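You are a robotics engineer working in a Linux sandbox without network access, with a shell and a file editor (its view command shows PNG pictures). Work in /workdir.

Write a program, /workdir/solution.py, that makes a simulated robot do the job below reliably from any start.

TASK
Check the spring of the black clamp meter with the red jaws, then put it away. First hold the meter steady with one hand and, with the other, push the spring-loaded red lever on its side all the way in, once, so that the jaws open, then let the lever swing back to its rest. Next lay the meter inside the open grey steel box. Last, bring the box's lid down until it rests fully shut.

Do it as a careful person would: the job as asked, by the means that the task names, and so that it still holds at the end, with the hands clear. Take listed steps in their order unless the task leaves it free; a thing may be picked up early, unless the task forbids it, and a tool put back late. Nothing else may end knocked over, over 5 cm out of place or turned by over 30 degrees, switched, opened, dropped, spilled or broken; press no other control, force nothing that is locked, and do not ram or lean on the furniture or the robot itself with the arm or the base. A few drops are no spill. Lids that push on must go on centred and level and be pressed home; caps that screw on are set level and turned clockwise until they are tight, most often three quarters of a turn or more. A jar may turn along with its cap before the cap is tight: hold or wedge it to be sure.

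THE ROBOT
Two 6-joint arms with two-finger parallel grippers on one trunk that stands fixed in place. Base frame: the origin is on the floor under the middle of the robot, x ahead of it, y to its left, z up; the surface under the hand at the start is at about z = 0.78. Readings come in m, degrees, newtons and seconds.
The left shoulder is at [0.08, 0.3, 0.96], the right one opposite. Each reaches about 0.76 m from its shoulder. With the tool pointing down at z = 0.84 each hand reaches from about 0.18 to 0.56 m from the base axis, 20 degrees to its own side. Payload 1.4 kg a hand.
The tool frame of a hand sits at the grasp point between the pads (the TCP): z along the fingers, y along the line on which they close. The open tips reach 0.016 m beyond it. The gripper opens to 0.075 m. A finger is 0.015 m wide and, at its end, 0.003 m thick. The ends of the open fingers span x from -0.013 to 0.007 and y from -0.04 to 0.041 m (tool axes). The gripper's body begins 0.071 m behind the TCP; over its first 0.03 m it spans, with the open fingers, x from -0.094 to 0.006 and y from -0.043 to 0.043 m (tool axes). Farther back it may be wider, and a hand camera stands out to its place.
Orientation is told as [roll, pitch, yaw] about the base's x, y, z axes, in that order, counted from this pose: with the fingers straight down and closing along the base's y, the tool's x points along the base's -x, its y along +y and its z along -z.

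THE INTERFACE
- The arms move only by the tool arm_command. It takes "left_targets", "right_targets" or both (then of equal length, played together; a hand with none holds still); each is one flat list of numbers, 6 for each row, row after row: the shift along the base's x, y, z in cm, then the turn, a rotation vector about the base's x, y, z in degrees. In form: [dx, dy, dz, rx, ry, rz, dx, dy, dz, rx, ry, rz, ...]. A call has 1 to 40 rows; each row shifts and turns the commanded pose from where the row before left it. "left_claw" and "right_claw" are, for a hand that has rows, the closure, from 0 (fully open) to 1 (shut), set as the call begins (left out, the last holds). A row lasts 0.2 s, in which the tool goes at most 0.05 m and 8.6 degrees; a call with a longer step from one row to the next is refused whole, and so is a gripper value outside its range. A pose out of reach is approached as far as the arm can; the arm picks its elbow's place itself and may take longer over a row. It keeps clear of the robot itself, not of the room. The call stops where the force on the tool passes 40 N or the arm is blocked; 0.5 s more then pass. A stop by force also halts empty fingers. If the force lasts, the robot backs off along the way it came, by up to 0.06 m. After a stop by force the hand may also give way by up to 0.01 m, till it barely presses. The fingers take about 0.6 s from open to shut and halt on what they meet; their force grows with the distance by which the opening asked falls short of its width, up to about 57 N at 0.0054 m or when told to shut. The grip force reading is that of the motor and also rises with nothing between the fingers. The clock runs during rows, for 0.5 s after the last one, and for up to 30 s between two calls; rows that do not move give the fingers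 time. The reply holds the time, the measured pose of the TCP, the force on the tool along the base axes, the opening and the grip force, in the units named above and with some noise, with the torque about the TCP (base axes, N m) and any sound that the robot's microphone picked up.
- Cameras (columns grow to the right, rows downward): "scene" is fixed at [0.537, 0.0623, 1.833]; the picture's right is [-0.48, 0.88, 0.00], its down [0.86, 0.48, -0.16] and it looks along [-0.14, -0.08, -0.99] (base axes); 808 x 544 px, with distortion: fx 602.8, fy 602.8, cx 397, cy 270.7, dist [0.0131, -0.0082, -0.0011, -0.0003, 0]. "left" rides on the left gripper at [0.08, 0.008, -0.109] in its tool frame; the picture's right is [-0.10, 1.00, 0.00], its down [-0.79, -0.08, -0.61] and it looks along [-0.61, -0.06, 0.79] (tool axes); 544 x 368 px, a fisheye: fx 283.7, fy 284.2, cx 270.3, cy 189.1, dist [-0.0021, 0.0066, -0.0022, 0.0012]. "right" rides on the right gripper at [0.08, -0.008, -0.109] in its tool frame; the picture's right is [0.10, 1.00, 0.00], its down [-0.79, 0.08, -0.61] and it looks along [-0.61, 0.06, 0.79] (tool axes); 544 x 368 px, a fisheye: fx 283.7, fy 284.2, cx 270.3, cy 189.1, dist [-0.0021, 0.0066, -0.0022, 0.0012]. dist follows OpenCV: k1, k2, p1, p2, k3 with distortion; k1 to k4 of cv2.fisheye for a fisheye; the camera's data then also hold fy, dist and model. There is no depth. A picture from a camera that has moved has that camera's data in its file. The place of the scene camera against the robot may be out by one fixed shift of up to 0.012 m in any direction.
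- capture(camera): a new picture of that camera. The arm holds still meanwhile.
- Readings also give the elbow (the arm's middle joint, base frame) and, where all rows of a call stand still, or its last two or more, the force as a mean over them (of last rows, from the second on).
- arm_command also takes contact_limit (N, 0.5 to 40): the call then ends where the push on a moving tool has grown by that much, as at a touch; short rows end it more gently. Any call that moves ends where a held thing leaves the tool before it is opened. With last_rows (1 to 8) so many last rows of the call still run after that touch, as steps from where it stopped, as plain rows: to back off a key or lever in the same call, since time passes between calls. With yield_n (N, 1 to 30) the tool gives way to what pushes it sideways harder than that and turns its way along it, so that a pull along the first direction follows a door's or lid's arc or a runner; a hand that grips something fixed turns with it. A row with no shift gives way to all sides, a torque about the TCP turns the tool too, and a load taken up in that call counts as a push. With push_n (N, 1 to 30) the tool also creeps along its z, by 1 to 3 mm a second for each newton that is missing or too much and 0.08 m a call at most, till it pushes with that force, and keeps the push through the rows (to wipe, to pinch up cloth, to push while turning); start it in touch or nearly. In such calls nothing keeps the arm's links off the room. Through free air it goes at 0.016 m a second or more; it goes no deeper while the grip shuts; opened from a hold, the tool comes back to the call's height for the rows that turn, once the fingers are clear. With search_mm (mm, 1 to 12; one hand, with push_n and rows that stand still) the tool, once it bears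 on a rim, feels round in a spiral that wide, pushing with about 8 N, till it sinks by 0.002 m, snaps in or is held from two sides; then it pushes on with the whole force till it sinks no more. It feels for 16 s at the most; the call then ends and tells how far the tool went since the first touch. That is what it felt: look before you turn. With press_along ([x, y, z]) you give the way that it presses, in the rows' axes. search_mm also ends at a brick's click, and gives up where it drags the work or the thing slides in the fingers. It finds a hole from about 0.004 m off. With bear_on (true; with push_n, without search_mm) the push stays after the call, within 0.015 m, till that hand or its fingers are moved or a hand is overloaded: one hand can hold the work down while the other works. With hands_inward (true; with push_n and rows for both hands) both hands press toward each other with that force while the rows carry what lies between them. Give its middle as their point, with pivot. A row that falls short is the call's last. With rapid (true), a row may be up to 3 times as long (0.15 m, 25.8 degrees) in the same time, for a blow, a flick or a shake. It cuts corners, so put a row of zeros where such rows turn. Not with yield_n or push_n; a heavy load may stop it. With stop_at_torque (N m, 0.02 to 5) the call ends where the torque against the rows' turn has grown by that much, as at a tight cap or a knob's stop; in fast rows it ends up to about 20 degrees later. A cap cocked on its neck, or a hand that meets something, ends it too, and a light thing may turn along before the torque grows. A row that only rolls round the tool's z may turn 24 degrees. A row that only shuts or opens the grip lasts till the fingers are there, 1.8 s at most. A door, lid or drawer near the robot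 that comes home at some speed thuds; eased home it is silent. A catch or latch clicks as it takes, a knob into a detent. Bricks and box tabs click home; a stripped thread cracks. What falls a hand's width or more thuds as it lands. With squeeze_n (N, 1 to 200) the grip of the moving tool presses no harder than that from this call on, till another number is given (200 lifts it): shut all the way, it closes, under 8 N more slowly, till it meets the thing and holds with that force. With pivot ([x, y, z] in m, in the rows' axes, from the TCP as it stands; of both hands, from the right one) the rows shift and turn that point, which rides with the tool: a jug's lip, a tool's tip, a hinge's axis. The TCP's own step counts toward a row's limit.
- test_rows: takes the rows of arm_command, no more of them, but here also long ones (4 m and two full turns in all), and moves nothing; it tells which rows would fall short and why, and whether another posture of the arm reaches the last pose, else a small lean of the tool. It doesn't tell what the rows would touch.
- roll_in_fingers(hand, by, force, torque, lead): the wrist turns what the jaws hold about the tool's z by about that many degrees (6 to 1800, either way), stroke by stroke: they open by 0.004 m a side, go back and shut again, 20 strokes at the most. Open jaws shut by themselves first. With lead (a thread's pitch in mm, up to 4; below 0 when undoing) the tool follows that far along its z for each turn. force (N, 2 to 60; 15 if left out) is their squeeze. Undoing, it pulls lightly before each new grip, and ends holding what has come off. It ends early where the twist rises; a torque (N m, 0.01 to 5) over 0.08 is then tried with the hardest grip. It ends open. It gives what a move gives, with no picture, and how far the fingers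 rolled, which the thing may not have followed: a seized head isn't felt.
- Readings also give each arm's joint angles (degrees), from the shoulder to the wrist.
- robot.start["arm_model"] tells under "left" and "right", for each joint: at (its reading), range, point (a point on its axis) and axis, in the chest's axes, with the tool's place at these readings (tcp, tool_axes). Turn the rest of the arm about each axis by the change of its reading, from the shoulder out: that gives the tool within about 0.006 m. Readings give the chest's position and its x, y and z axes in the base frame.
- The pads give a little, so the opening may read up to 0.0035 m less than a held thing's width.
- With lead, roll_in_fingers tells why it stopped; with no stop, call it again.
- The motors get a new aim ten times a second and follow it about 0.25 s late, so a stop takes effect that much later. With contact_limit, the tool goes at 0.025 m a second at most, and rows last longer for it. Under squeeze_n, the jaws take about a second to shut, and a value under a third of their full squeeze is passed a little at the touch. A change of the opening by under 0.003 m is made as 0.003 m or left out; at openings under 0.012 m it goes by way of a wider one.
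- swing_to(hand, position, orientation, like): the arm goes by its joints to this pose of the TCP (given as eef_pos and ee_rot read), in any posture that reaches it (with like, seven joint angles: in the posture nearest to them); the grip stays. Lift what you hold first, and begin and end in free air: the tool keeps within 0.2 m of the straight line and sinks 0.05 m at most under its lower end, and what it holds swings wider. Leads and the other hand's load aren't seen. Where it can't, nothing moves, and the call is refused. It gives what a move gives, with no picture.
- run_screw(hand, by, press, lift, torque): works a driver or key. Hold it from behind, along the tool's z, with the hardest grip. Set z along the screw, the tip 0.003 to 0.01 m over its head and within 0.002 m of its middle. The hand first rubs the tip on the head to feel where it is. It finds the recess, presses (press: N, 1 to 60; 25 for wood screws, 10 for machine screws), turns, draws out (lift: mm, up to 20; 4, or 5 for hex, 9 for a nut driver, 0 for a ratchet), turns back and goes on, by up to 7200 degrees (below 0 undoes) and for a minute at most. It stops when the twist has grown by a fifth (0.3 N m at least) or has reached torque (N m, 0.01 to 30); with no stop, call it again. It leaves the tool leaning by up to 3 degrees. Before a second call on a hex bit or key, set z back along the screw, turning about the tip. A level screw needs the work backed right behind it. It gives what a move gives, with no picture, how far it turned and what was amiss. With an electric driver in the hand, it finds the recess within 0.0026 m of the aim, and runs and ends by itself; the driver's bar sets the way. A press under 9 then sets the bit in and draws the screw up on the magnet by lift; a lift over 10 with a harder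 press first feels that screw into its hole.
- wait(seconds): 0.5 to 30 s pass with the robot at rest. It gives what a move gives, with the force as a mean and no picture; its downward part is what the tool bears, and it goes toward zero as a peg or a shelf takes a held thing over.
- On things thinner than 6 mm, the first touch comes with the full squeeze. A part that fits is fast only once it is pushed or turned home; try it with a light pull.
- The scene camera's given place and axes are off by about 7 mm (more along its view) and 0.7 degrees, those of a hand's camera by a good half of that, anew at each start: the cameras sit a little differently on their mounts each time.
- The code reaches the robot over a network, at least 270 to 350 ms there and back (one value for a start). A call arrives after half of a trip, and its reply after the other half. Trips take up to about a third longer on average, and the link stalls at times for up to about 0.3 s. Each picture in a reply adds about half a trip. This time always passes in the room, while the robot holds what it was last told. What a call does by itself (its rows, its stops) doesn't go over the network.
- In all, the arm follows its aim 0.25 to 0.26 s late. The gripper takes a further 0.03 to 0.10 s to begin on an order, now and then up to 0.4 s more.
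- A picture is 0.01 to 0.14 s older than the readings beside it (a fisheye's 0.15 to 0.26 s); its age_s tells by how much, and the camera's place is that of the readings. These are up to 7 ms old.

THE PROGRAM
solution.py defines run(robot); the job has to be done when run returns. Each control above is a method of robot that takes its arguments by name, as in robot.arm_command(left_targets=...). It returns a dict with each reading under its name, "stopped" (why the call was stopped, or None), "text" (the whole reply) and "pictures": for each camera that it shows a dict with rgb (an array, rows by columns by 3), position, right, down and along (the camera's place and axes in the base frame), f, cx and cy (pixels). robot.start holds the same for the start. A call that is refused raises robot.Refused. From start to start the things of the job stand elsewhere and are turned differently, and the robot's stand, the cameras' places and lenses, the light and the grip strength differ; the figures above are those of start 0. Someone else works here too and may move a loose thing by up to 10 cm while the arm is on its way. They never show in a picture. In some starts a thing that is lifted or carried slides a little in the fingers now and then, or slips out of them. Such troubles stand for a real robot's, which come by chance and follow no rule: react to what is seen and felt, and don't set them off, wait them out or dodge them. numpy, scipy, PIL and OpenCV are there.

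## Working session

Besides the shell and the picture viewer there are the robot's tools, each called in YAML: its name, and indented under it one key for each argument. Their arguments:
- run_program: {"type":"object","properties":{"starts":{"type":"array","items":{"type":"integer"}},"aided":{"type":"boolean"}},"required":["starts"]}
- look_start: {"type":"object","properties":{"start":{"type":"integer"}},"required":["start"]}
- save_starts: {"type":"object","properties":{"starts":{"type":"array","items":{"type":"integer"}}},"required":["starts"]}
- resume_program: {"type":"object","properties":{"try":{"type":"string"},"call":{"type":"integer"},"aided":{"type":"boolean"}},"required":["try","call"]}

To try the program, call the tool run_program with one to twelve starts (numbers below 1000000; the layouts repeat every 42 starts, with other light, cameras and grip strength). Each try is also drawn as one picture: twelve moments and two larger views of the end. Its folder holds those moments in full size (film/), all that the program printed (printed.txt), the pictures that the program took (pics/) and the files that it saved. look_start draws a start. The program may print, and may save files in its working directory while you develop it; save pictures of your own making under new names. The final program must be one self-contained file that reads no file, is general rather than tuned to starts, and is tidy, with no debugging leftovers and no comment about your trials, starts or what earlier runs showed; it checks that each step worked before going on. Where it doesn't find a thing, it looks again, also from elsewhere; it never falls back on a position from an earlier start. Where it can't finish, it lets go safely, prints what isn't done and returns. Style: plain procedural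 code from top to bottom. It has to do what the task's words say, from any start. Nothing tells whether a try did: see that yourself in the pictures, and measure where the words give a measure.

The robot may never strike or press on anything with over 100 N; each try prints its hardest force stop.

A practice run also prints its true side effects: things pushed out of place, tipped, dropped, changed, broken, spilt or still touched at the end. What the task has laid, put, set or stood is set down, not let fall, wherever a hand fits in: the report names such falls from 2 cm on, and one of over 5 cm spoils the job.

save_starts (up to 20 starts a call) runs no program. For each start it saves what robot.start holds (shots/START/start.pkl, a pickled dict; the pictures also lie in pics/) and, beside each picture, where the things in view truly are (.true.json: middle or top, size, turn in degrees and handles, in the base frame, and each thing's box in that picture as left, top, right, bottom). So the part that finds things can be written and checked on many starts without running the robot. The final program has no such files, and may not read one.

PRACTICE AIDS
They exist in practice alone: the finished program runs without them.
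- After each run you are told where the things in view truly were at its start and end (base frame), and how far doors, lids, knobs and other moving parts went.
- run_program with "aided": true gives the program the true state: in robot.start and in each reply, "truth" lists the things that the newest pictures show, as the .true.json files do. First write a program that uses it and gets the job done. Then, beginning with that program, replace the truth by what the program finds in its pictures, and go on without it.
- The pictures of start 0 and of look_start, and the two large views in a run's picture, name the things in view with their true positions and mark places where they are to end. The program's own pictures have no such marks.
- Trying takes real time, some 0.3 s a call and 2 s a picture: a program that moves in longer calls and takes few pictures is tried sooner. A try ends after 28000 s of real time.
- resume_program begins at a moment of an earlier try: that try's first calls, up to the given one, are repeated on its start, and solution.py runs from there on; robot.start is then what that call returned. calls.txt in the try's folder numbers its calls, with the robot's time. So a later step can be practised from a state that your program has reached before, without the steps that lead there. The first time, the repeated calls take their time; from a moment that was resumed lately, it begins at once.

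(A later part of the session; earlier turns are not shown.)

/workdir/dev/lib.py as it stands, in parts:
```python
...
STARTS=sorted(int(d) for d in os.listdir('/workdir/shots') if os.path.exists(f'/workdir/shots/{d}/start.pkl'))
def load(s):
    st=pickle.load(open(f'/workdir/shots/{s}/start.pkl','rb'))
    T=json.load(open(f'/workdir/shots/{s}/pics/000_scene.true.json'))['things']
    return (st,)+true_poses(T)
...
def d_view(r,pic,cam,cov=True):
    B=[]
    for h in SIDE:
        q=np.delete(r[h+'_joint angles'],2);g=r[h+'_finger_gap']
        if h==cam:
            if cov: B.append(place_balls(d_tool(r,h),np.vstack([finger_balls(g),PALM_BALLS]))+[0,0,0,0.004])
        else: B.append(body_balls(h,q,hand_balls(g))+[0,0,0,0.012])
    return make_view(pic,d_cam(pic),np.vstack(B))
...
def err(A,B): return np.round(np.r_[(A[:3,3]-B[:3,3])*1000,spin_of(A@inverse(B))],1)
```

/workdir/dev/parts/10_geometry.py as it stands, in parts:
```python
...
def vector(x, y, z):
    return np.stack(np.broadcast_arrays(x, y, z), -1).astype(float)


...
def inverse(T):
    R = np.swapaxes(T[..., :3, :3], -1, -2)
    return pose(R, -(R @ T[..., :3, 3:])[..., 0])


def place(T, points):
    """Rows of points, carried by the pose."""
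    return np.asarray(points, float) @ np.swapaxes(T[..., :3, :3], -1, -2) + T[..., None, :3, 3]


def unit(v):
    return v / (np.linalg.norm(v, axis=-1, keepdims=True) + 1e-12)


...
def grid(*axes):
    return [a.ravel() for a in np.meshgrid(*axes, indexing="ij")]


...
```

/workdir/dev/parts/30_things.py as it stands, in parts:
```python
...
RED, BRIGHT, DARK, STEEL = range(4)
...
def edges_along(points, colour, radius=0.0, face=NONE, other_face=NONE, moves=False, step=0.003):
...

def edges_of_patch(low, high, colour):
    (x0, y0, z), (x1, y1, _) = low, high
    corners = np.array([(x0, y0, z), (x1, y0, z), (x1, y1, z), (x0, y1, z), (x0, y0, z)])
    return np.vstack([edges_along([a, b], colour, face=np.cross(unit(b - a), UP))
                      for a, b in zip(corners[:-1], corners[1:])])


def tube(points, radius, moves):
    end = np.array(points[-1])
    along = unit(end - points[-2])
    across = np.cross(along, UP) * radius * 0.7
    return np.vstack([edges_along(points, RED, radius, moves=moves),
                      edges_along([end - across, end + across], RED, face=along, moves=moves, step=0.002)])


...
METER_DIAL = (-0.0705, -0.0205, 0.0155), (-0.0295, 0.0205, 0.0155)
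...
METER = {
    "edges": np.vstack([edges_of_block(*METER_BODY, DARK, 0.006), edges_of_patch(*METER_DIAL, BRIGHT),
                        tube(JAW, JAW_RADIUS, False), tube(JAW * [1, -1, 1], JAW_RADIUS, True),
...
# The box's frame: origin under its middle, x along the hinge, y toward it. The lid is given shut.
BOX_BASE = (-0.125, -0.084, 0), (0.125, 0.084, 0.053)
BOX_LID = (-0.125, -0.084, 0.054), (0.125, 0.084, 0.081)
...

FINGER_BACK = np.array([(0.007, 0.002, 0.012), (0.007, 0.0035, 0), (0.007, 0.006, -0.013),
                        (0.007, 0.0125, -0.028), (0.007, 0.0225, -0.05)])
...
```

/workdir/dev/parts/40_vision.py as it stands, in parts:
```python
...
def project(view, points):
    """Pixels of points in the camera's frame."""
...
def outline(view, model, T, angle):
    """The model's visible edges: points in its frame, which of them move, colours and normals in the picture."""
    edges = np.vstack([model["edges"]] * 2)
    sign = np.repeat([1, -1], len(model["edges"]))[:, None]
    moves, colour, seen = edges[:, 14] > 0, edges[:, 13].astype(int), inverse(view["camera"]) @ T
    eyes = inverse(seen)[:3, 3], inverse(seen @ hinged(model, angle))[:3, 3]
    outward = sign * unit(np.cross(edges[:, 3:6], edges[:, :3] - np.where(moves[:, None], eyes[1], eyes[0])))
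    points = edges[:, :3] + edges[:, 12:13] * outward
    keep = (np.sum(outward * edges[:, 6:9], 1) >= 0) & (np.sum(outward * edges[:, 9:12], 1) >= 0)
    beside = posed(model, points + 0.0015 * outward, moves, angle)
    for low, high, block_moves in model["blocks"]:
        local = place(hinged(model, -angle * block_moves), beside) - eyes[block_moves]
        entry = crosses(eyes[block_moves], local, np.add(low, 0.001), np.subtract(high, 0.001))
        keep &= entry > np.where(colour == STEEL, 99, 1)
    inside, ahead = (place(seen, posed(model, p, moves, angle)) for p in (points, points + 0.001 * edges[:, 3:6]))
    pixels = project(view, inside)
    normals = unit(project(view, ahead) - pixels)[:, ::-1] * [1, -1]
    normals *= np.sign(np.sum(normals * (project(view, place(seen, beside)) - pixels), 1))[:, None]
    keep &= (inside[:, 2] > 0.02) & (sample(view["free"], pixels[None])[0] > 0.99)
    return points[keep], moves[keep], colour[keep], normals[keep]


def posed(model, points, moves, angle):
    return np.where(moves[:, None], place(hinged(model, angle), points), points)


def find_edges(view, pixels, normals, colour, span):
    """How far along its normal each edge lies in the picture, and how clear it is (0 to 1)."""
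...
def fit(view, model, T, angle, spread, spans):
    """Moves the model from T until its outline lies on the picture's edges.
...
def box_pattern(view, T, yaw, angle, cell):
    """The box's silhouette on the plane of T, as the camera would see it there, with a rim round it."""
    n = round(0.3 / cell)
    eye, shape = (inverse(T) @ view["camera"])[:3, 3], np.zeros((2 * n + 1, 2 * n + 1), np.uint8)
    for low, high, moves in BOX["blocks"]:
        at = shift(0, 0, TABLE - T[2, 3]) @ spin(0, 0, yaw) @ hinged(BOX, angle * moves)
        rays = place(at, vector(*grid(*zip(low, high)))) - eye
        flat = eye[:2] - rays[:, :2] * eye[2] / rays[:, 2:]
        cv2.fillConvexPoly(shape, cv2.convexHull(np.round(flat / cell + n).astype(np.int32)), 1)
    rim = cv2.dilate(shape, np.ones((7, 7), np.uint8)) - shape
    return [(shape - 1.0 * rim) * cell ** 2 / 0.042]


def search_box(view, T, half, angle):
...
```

View /workdir/view/c1.png

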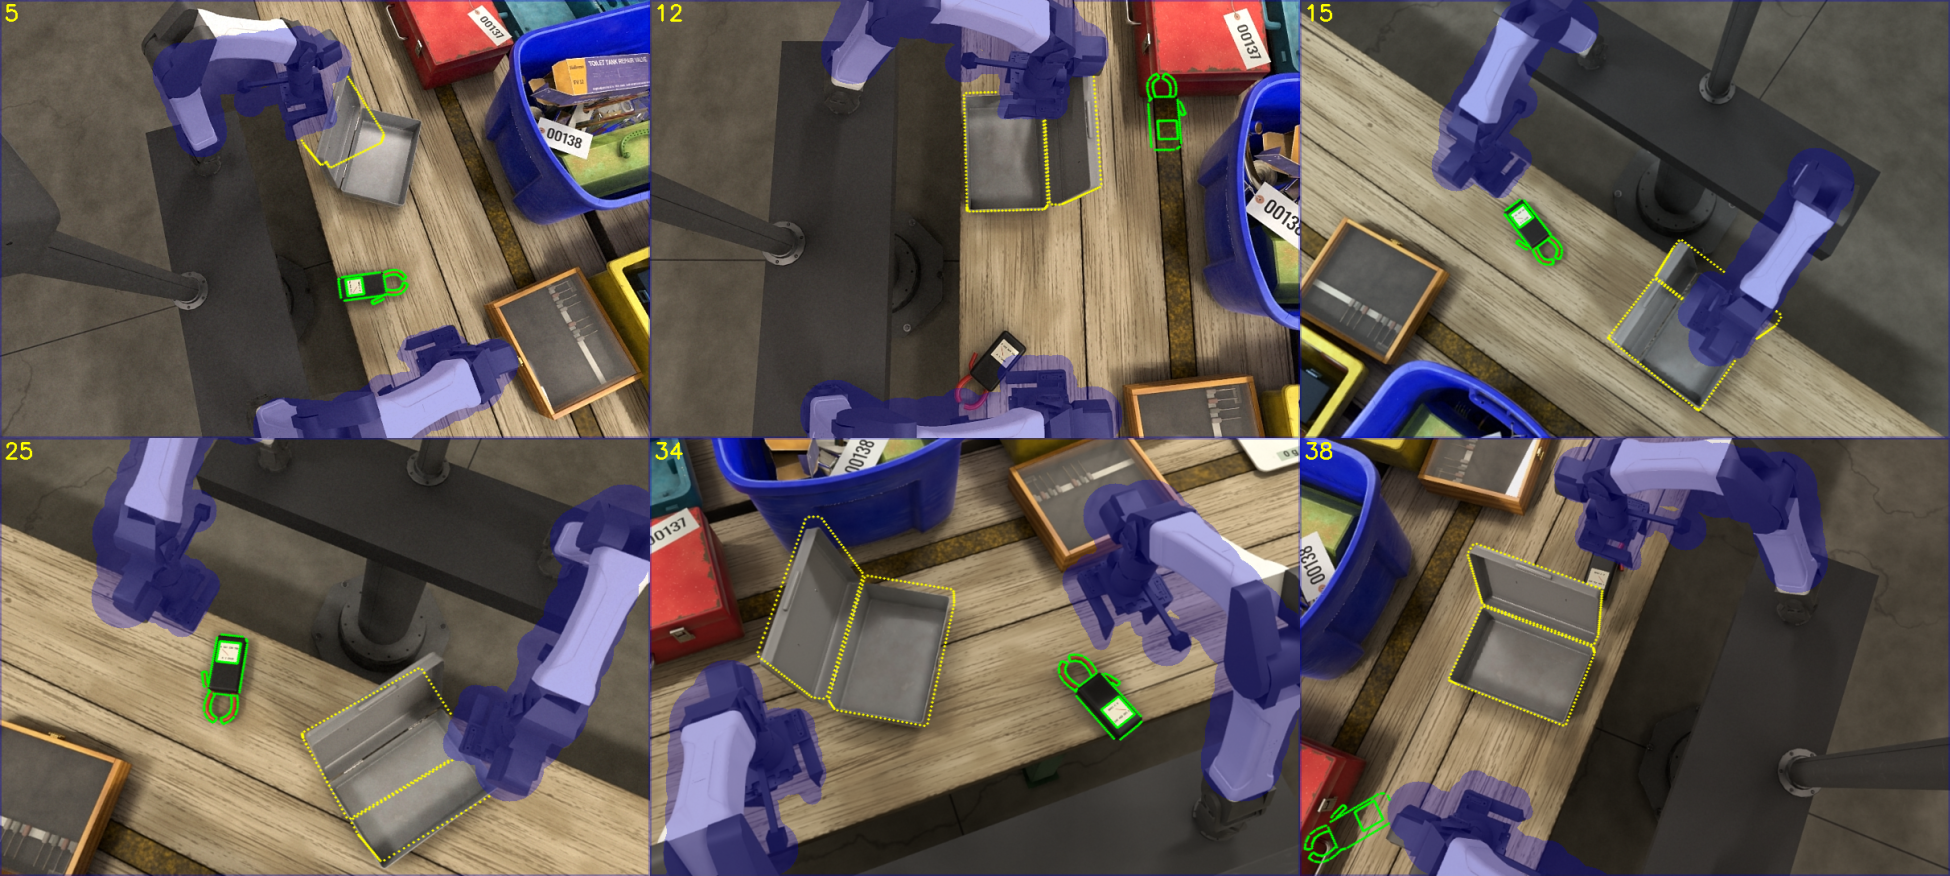

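View /workdir/view/c2.png

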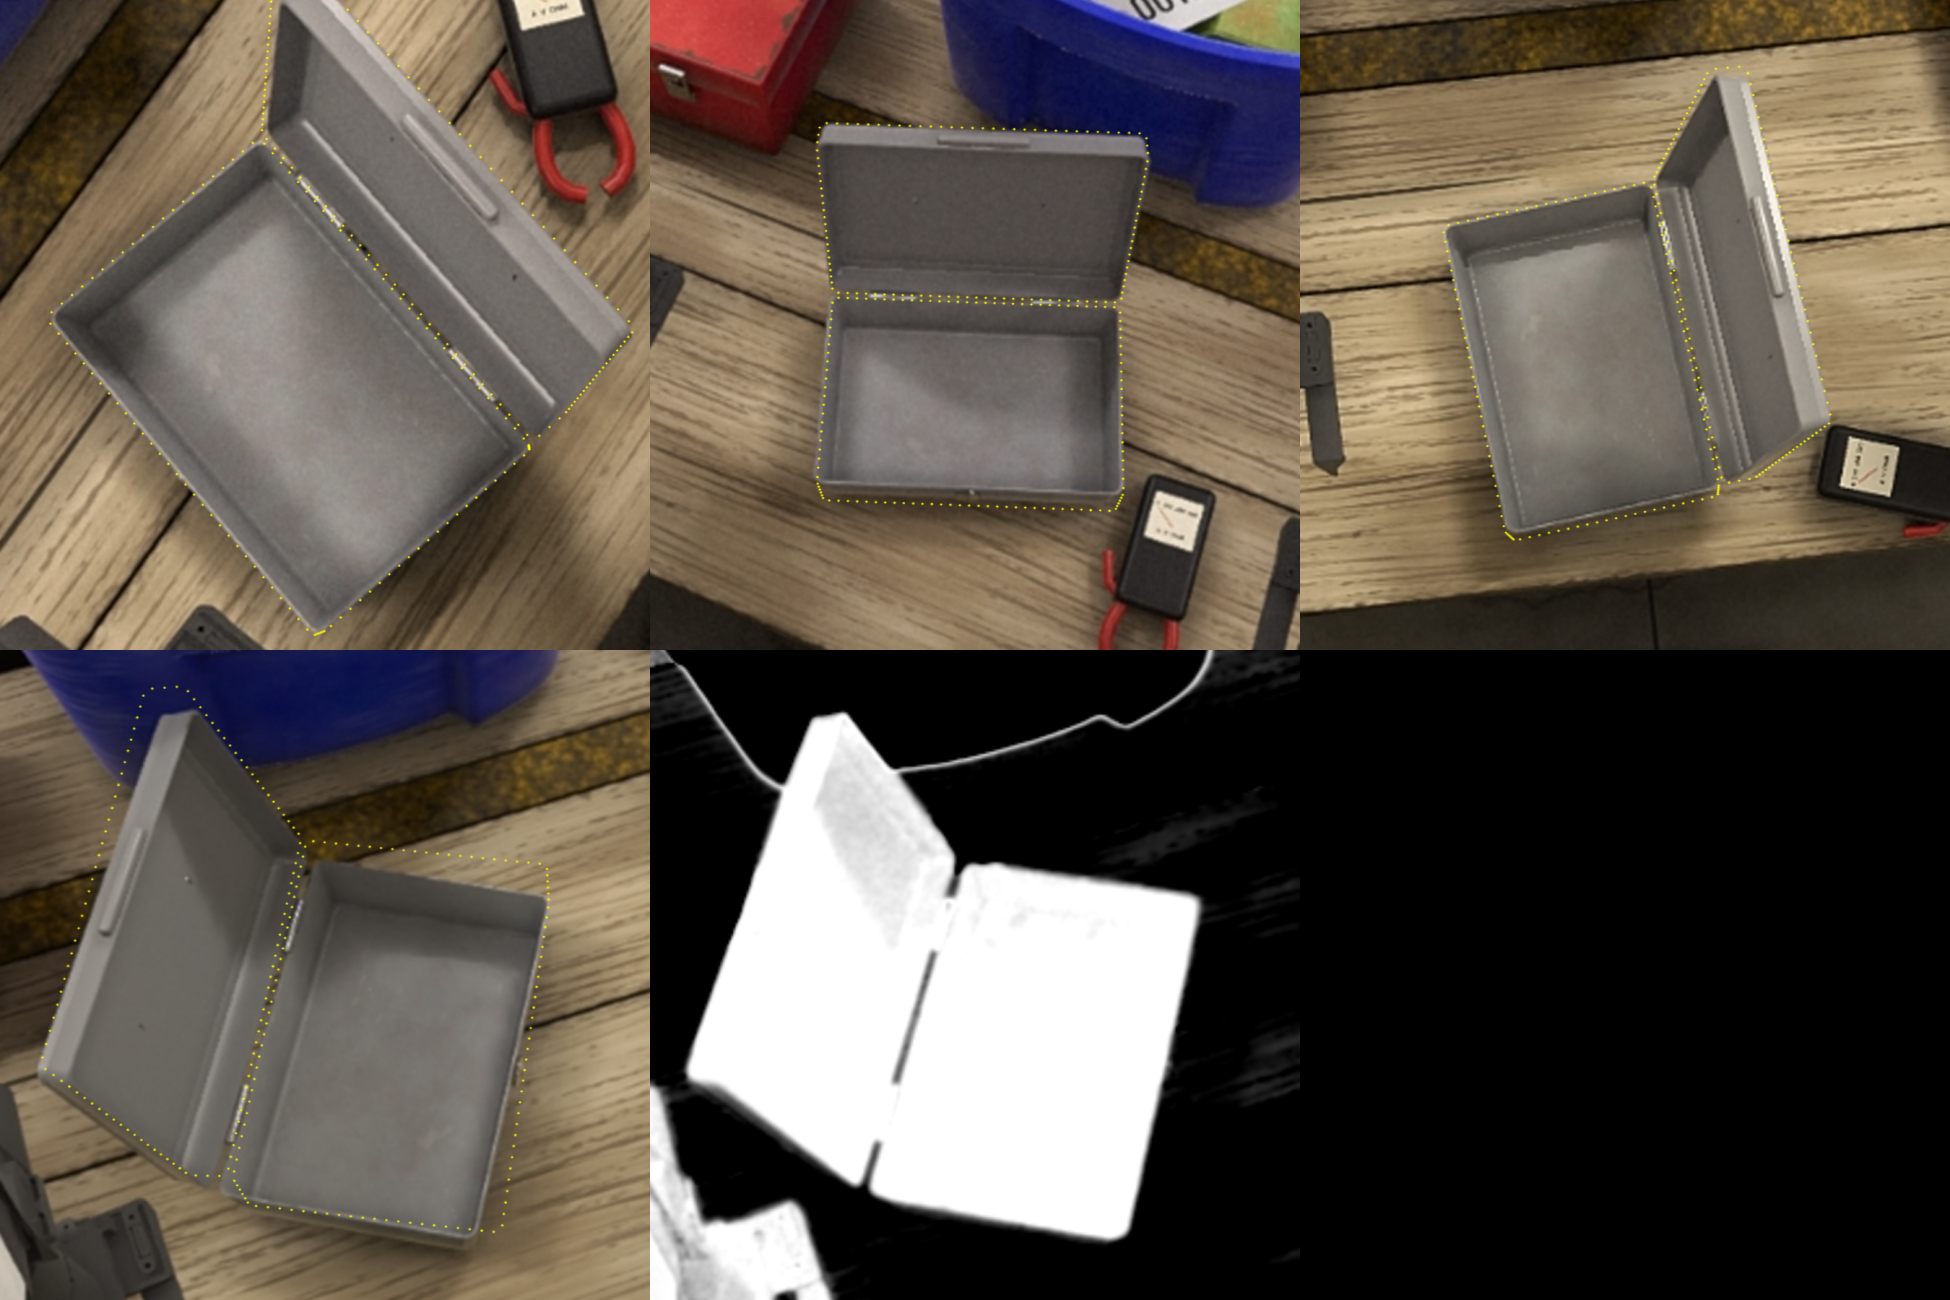

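```bash
cd /workdir/dev; python3 - <<'E'
import re
p='parts/30_things.py';s=open(p).read()
a=s.index('def edges_of_patch');b=s.index('def tube')
s=s[:a]+'''def edges_of_rim(low, high, z, colour, moves=False, step=0.003, corner=0.0):
    corners = np.array([(low[0], low[1], z), (high[0], low[1], z), (high[0], high[1], z), (low[0], high[1], z)])
    rows = []
    for a, b in zip(corners, np.roll(corners, -1, 0)):
        along = unit(b - a)
        rows.append(edges_along([a + corner * along, b - corner * along], colour, face=np.cross(along, UP),
                                moves=moves, step=step))
    return np.vstack(rows)


'''+s[b:]
s=s.replace('edges_of_patch(*METER_DIAL, BRIGHT)','edges_of_rim(*METER_DIAL, 0.0155, BRIGHT)')
a=s.index('BOX_BASE =');b=s.index('FINGER_BACK =')
s=s[:a]+'''# Its outer walls mirror the bench, so the rims are the edges to go by.
BOX_BASE = (-0.124, -0.083, 0), (0.124, 0.083, 0.053)
BOX_LID = (-0.124, -0.083, 0.054), (0.124, 0.083, 0.078)
LID_OPEN = 105.0


def box_edges():
    (x, y, rim), top = np.abs(BOX_LID[0]), BOX_LID[1][2]
    lid_sides = [edges_along([(side * x, -y, rim), (side * x, -y, top)], STEEL, face=(side, 0, 0), moves=True,
                             step=0.006) for side in (-1, 1)]
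    lid_sides += [edges_along([(side * x, 0.004 - y, rim), (side * x, y - 0.004, rim)], STEEL, face=(side, 0, 0),
                              moves=True, step=0.006) for side in (-1, 1)]
    lid_front = [edges_along([(0.005 - x, -y, z), (x - 0.005, -y, z)], STEEL, face=(0, -1, 0),
                             other_face=(0, 0, up), moves=True, step=0.006) for z, up in ((rim, -1), (top, 1))]
    return np.vstack([edges_of_rim(*BOX_BASE, BOX_BASE[1][2], STEEL, step=0.006, corner=0.005)] + lid_sides + lid_front)


BOX = {"edges": box_edges(), "blocks": [(*BOX_BASE, False), (*BOX_LID, True)], "hinge": ((0, 0.086, 0.054), (-1, 0, 0))}

'''+s[b:]
open(p,'w').write(s)
p='parts/40_vision.py';s=open(p).read()
s=s.replace("keep &= entry > np.where(colour == STEEL, 99, 1)","keep &= np.where(colour == STEEL, np.isinf(entry) | (moves == block_moves), entry > 1)")
s=s.replace("""        rays = place(at, vector(*grid(*zip(low, high)))) - eye
""","""        rays = place(at, vector(*grid(*zip(np.maximum(low, (-1, -1, 0.045)), high)))) - eye
""")
open(p,'w').write(s)
E
cat > t6.py <<'E'
from lib import *
import lib
V=[]
for s in STARTS:
    st,M,B=load(s)
    v=d_view(st,st['pictures']['scene'],'scene')
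    sb,U=search_box(v,B,(0.03,0.03),105)
    g=fit(v,BOX,U,105,np.array([.015,.015,.003,.5,.5,6,0.1]),(10,6,4,2,2))
    if abs(err(g['pose'],B)[5])<3: V.append((v,g['pose']))
    else: print(s,'bad',err(g['pose'],B))
import collections
R=collections.defaultdict(list)
for v,T in V:
    p,mv,c,n=outline(v,BOX,T,105)
    P=place(inverse(v['camera'])@T,posed(BOX,p,mv,105));px=project(v,P)
    o,cl=find_edges(v,px,n,c,4)
    for pp,m,oo,k,z in zip(p,mv,o,cl,P[:,2]):
        key=('lid' if m else 'base', 'side' if abs(pp[0])>0.1235 else ('front' if pp[1]<0 else 'back'), round(pp[2],3) if abs(pp[0])<0.1235 else (pp[1]<-0.0825))
        R[key].append((oo*z/v['f']*1000,k))
for k,a in R.items():
    a=np.array(a);g=a[:,1]>0.7;print(k,len(a),g.mean().round(2),np.percentile(a[g,0],[20,50,80]))
E
python3 t6.py
```

```text
5 bad [-94.5 160.6  -0.   -0.   -0.  140.7]
('lid', 'side', np.True_) 236 0.94 [-2.8324 -1.1663  0.4809]
('lid', 'side', np.False_) 1690 0.97 [-1.665  -0.2836  0.3858]
('lid', 'front', np.float64(0.078)) 1339 0.99 [-0.5778  0.0077  0.4574]
('base', 'front', np.float64(0.053)) 1393 0.99 [-0.2005  0.3895  2.1812]
('base', 'side', np.False_) 1603 0.99 [0.0323 0.5601 2.253 ]
('base', 'back', np.float64(0.053)) 1393 0.62 [-0.1581  0.4889  1.6399]
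```

```bash
cd /workdir; ls; ls dev dev/parts runs; wc -l dev/parts/*.py dev/*.py
```

```text
dev
pics
runs
shots
solution.py
start0
view
dev:
am.py
base.py
crop.py
exp1.py
exp2.py
exp3.py
expcommon.py
lib.py
mont.py
parts
summ.py
t1.py
t2.py
t3.py
t4.py
t5.py
t6.py
tile.py

dev/parts:
10_geometry.py
20_arms.py
30_things.py
40_vision.py

runs:
003_start0
004_start10
005_start2
   84 dev/parts/10_geometry.py
   93 dev/parts/20_arms.py
  103 dev/parts/30_things.py
  199 dev/parts/40_vision.py
   19 dev/am.py
  117 dev/base.py
   12 dev/crop.py
   30 dev/exp1.py
   29 dev/exp2.py
   29 dev/exp3.py
   36 dev/expcommon.py
   36 dev/lib.py
   10 dev/mont.py
    8 dev/summ.py
    7 dev/t1.py
   23 dev/t2.py
   30 dev/t3.py
   36 dev/t4.py
   16 dev/t5.py
   21 dev/t6.py
   11 dev/tile.py
  949 total
```

```bash
cd /workdir/dev; cat parts/10_geometry.py parts/20_arms.py parts/30_things.py
```

```text
"""Check the clamp meter's spring, lay the meter in the steel box and shut the lid."""
import cv2
import numpy as np
from scipy.spatial.transform import Rotation

# ---------------------------------------------------------------- geometry
# A pose is a 4 x 4 matrix; most functions here also take stacks of poses.

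UP = np.array([0.0, 0.0, 1.0])
TABLE = 0.78


def pose(R=np.eye(3), p=(0, 0, 0)):
    R, p = np.asarray(R, float), np.asarray(p, float)
    T = np.zeros(np.broadcast_shapes(R.shape[:-2], p.shape[:-1]) + (4, 4))
    T[..., :3, :3], T[..., :3, 3], T[..., 3, 3] = R, p, 1
    return T


def vector(x, y, z):
    return np.stack(np.broadcast_arrays(x, y, z), -1).astype(float)


def shift(x, y, z):
    return pose(p=vector(x, y, z))


def spin(x, y, z):
    """The turn by a rotation vector in degrees."""
    v = vector(x, y, z)
    R = Rotation.from_rotvec(v.reshape(-1, 3), degrees=True).as_matrix()
    return pose(R.reshape(v.shape[:-1] + (3, 3)))


def spin_of(T):
    return Rotation.from_matrix(T[..., :3, :3]).as_rotvec(degrees=True)


def inverse(T):
    R = np.swapaxes(T[..., :3, :3], -1, -2)
    return pose(R, -(R @ T[..., :3, 3:])[..., 0])


def place(T, points):
    """Rows of points, carried by the pose."""
    return np.asarray(points, float) @ np.swapaxes(T[..., :3, :3], -1, -2) + T[..., None, :3, 3]


def unit(v):
    return v / (np.linalg.norm(v, axis=-1, keepdims=True) + 1e-12)


def yaw_of(T):
    return np.degrees(np.arctan2(T[1, 0], T[0, 0]))


def tilt_of(T):
    return np.degrees(np.arccos(np.clip(T[2, 2], -1, 1)))


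def levelled(T, z):
    return shift(T[0, 3], T[1, 3], z) @ spin(0, 0, yaw_of(T))


def apart(A, B):
    """Distance and angle between two poses."""
    return np.linalg.norm(A[:3, 3] - B[:3, 3]), np.linalg.norm(spin_of(inverse(A) @ B))


def line(A, B, step=0.02, turn=6.0):
    """Poses on the straight way from A (left out) to B."""
    distance, angle = apart(A, B)
    n = int(np.ceil(max(distance / step, angle / turn, 1e-6)))
    s = np.arange(1, n + 1)[:, None] / n
    turns = spin(*(s * spin_of(B @ inverse(A))).T)
    return pose(turns[:, :3, :3] @ A[:3, :3], A[:3, 3] + s * (B[:3, 3] - A[:3, 3]))


def grid(*axes):
    return [a.ravel() for a in np.meshgrid(*axes, indexing="ij")]


DOWN = spin(0, 180, 0)

# ---------------------------------------------------------------- the arms

SIDE = {"left": 1.0, "right": -1.0}
OTHER = {"left": "right", "right": "left"}
UPPER_ARM, FOREARM, FOREARM_BEND = 0.264, 0.2522, 13.76
WRIST, HAND_LENGTH, HAND_OFFSET = 0.074, 0.1663, 0.044
OPEN, TIP = 0.075, 0.016
# The elbow is kept bent: a nearly straight arm reads forces that are not there.
JOINT_LOW = np.array([-120.0, -75, 38, -88, 2, -118])
JOINT_HIGH = np.array([120.0, 118, 170, 88, 178, 118])


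def arm_plane(hand, azimuth):
    out = vector(np.cos(azimuth), np.sin(azimuth), 0)
    return np.array([0.06, 0.3 * SIDE[hand], 0.96]) + 0.02 * out, out, np.cross(UP, out)


def joints_for(hand, T):
    """The six joint angles that put the tool at T; a pose out of reach gives a straight elbow."""
    s, x, z = SIDE[hand], T[..., :3, 0], T[..., :3, 2]
    wrist = T[..., :3, 3] - HAND_LENGTH * z - HAND_OFFSET * x
    azimuth = np.arctan2(wrist[..., 1] - 0.3 * s, wrist[..., 0] - 0.06)
    shoulder, out, left = arm_plane(hand, azimuth)
    swing = np.arcsin(np.clip(np.sum(z * left, -1), -1, 1))
    dip = np.arctan2(np.sum(z * out, -1), z[..., 2]) % (2 * np.pi) - np.pi / 2
    a = np.sum((wrist - shoulder) * out, -1) - WRIST * np.cos(dip)
    b = (wrist - shoulder)[..., 2] + WRIST * np.sin(dip)
    bend = np.arccos(np.clip((a * a + b * b - UPPER_ARM ** 2 - FOREARM ** 2) / (2 * UPPER_ARM * FOREARM), -1, 1))
    lean = np.arctan2(a, b) - np.arctan2(FOREARM * np.sin(bend), UPPER_ARM + FOREARM * np.cos(bend))
    below = -np.sin(dip)[..., None] * out - np.cos(dip)[..., None] * UP
    roll = np.arctan2(np.sum(np.cross(below, x) * z, -1), np.sum(below * x, -1))
    q = np.degrees(np.stack([-s * azimuth, lean, bend, dip - lean - bend, s * swing, -s * roll], -1))
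    return q + [0, 0, FOREARM_BEND, 90 - FOREARM_BEND, 90, 0]


def joint_room(q):
    return np.minimum(q - JOINT_LOW, JOINT_HIGH - q).min(-1)


def arm_at(hand, q):
    """The tool's pose for these joint angles, and balls (x, y, z, radius) that fill the arm."""
    s = SIDE[hand]
    angle = np.radians(q - np.array([0, 0, FOREARM_BEND, 90 - FOREARM_BEND, 90, 0]))[..., None]
    lean, fore, dip = (angle[..., 1:k, :].sum(-2) for k in (2, 3, 4))
    swing, roll = s * angle[..., 4, :], -s * angle[..., 5, :]
    shoulder, out, left = arm_plane(hand, -s * angle[..., 0, 0])
    elbow = shoulder + UPPER_ARM * (np.sin(lean) * out + np.cos(lean) * UP)
    fore_end = elbow + FOREARM * (np.sin(fore) * out + np.cos(fore) * UP)
    ahead, below = np.cos(dip) * out - np.sin(dip) * UP, -np.sin(dip) * out - np.cos(dip) * UP
    wrist = fore_end + WRIST * ahead
    z = np.cos(swing) * ahead + np.sin(swing) * left
    x = np.cos(roll) * below + np.sin(roll) * np.cross(z, below)
    T = pose(np.stack([x, np.cross(z, x), z], -1), wrist + HAND_LENGTH * z + HAND_OFFSET * x)
    centres = [shoulder + k * (elbow - shoulder) for k in np.linspace(0.3, 1, 5)]
    centres += [elbow + k * (fore_end - elbow) for k in np.linspace(0.17, 1, 6)]
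    centres += [wrist - 0.035 * ahead - 0.03 * below, wrist - 0.035 * below, wrist - 0.068 * below]
    centres = np.stack(centres, -2)
    radii = np.broadcast_to([0.045] * 11 + [0.037] * 3, centres.shape[:-1])
    return T, np.concatenate([centres, radii[..., None]], -1)


def finger_balls(gap):
    """Balls that fill the two wedge-shaped fingers, in the tool's frame."""
    balls = []
    for z, back, thick in [(0.0145, -0.007, 0.003), (0.007, -0.014, 0.005), (0, -0.021, 0.006),
                           (-0.009, -0.029, 0.009), (-0.019, -0.038, 0.013), (-0.031, -0.052, 0.018),
                           (-0.044, -0.075, 0.025), (-0.057, -0.096, 0.031)]:
        r = thick / 2
        for x in np.linspace(back + r, 0.007 - r, 2 + int((0.007 - back - thick) / max(thick, 0.012))):
            balls += [(x, side * (gap / 2 + r), z, r) for side in (-1, 1)]
    return np.array(balls)


PALM_BALLS = np.array([(x, y, -0.077, 0.013) for x in np.linspace(-0.084, -0.004, 5)
                       for y in np.linspace(-0.034, 0.034, 4)]
                      + [(-0.044, 0, z, 0.032) for z in (-0.11, -0.138, -0.166)] + [(-0.08, 0, -0.096, 0.02)])
CAMERA_BALLS = np.array([(x, 0, -0.117, 0.009) for x in np.linspace(-0.005, 0.06, 6)] + [(0.087, 0, -0.117, 0.024)])


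def hand_balls(gap):
    return np.vstack([finger_balls(gap), PALM_BALLS, CAMERA_BALLS])


def place_balls(T, balls):
    centres = place(T, balls[:, :3])
    return np.concatenate([centres, np.broadcast_to(balls[:, 3:], centres.shape[:-1] + (1,))], -1)


def body_balls(hand, q, tool_balls):
    T, arm = arm_at(hand, q)
    return np.concatenate([place_balls(T, tool_balls), arm], -2)


# ---------------------------------------------------------------- the things
# A model holds the edges that a camera can see, the blocks that hide them and the hinge of its moving part.
# A row of edges is: point, direction, the normals of the two faces that meet there, radius, colour, moves.

RED, BRIGHT, DARK, STEEL = range(4)
NONE = (0, 0, 0)


def edges_along(points, colour, radius=0.0, face=NONE, other_face=NONE, moves=False, step=0.003):
    rows = []
    for a, b in zip(np.array(points[:-1], float), np.array(points[1:], float)):
        n = max(1, round(np.linalg.norm(b - a) / step))
        rows += [np.r_[a + (b - a) * (k + 0.5) / n, unit(b - a), face, other_face, radius, colour, moves]
                 for k in range(n)]
    return np.array(rows)


def edges_of_block(low, high, colour, radius, moves=False, step=0.004):
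    ends, axes, rows = np.array([np.add(low, radius), np.subtract(high, radius)]), np.eye(3), []
    for k, i, j in ((0, 1, 2), (1, 2, 0), (2, 0, 1)):
        for a, b in zip(*grid((0, 1), (0, 1))):
            corner = axes[i] * ends[a, i] + axes[j] * ends[b, j]
            rows.append(edges_along([corner + axes[k] * e for e in ends[:, k]], colour, radius,
                                    axes[i] * (2 * a - 1), axes[j] * (2 * b - 1), moves, step))
    return np.vstack(rows)


def edges_of_rim(low, high, z, colour, moves=False, step=0.003, corner=0.0):
    corners = np.array([(low[0], low[1], z), (high[0], low[1], z), (high[0], high[1], z), (low[0], high[1], z)])
    rows = []
    for a, b in zip(corners, np.roll(corners, -1, 0)):
        along = unit(b - a)
        rows.append(edges_along([a + corner * along, b - corner * along], colour, face=np.cross(along, UP),
                                moves=moves, step=step))
    return np.vstack(rows)


def tube(points, radius, moves):
    end = np.array(points[-1])
    along = unit(end - points[-2])
    across = np.cross(along, UP) * radius * 0.7
    return np.vstack([edges_along(points, RED, radius, moves=moves),
                      edges_along([end - across, end + across], RED, face=along, moves=moves, step=0.002)])


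# The meter's frame: origin in its middle, x toward the jaws, the lever on the side of -y.
METER_BODY = (-0.0865, -0.0285, -0.015), (0.0275, 0.0285, 0.015)
METER_DIAL = (-0.0705, -0.0205, 0.0155), (-0.0295, 0.0205, 0.0155)
JAW = np.array([(0.029, 0.021, 0), (0.041, 0.0245, 0), (0.054, 0.0258, 0), (0.066, 0.0238, 0),
                (0.0755, 0.016, 0), (0.081, 0.006, 0)])
LEVER = np.array([(0.018, -0.033, 0), (0.0125, -0.0365, 0), (-0.0105, -0.0435, 0)])
JAW_RADIUS, LEVER_RADIUS, LEVER_TRAVEL = 0.0057, 0.0042, 24.0
METER_Z = TABLE + 0.015
METER = {
    "edges": np.vstack([edges_of_block(*METER_BODY, DARK, 0.006), edges_of_rim(*METER_DIAL, 0.0155, BRIGHT),
                        tube(JAW, JAW_RADIUS, False), tube(JAW * [1, -1, 1], JAW_RADIUS, True),
                        tube(LEVER, LEVER_RADIUS, True)]),
    "blocks": [(*METER_BODY, False)],
    "hinge": ((0.0252, -0.0222, 0), (0, 0, -1)),
}

# The box's frame: origin under its middle, x along the hinge, y toward it. The lid is given shut.
# Its outer walls mirror the bench, so the rims are the edges to go by.
BOX_BASE = (-0.124, -0.083, 0), (0.124, 0.083, 0.053)
BOX_LID = (-0.124, -0.083, 0.054), (0.124, 0.083, 0.078)
LID_OPEN = 105.0


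def box_edges():
    (x, y, rim), top = np.abs(BOX_LID[0]), BOX_LID[1][2]
    lid_sides = [edges_along([(side * x, -y, rim), (side * x, -y, top)], STEEL, face=(side, 0, 0), moves=True,
                             step=0.006) for side in (-1, 1)]
    lid_sides += [edges_along([(side * x, 0.004 - y, rim), (side * x, y - 0.004, rim)], STEEL, face=(side, 0, 0),
                              moves=True, step=0.006) for side in (-1, 1)]
    lid_front = [edges_along([(0.005 - x, -y, z), (x - 0.005, -y, z)], STEEL, face=(0, -1, 0),
                             other_face=(0, 0, up), moves=True, step=0.006) for z, up in ((rim, -1), (top, 1))]
    return np.vstack([edges_of_rim(*BOX_BASE, BOX_BASE[1][2], STEEL, step=0.006, corner=0.005)] + lid_sides + lid_front)


BOX = {"edges": box_edges(), "blocks": [(*BOX_BASE, False), (*BOX_LID, True)], "hinge": ((0, 0.086, 0.054), (-1, 0, 0))}

FINGER_BACK = np.array([(0.007, 0.002, 0.012), (0.007, 0.0035, 0), (0.007, 0.006, -0.013),
                        (0.007, 0.0125, -0.028), (0.007, 0.0225, -0.05)])
FINGER_SLOPE = np.array([(-0.007, 0, 0.015), (-0.02, 0, 0), (-0.04, 0, -0.027)])


def fingers_model(gap):
    """The outline of the open fingers as the hand's own camera sees it."""
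    edges = []
    for side in (-1, 1):
        back, slope = ((points + [0, gap / 2, 0]) * [1, side, 1] for points in (FINGER_BACK, FINGER_SLOPE))
        tip = [(-0.003, side * (gap / 2 + k), TIP) for k in (0.0003, 0.0018)]
        edges += [edges_along(back, DARK, face=(0, side, 0)), edges_along(slope, DARK, face=(0, -side, 0)),
                  edges_along(tip, DARK, face=UP, step=0.0003)]
    return {"edges": np.vstack(edges), "blocks": [], "hinge": (NONE, UP)}


def hinged(model, angle):
    """The pose of the model's moving part at this angle, in the model's frame."""
    point, axis = model["hinge"]
    return shift(*point) @ spin(*(np.multiply(angle, a) for a in axis)) @ inverse(shift(*point))
```

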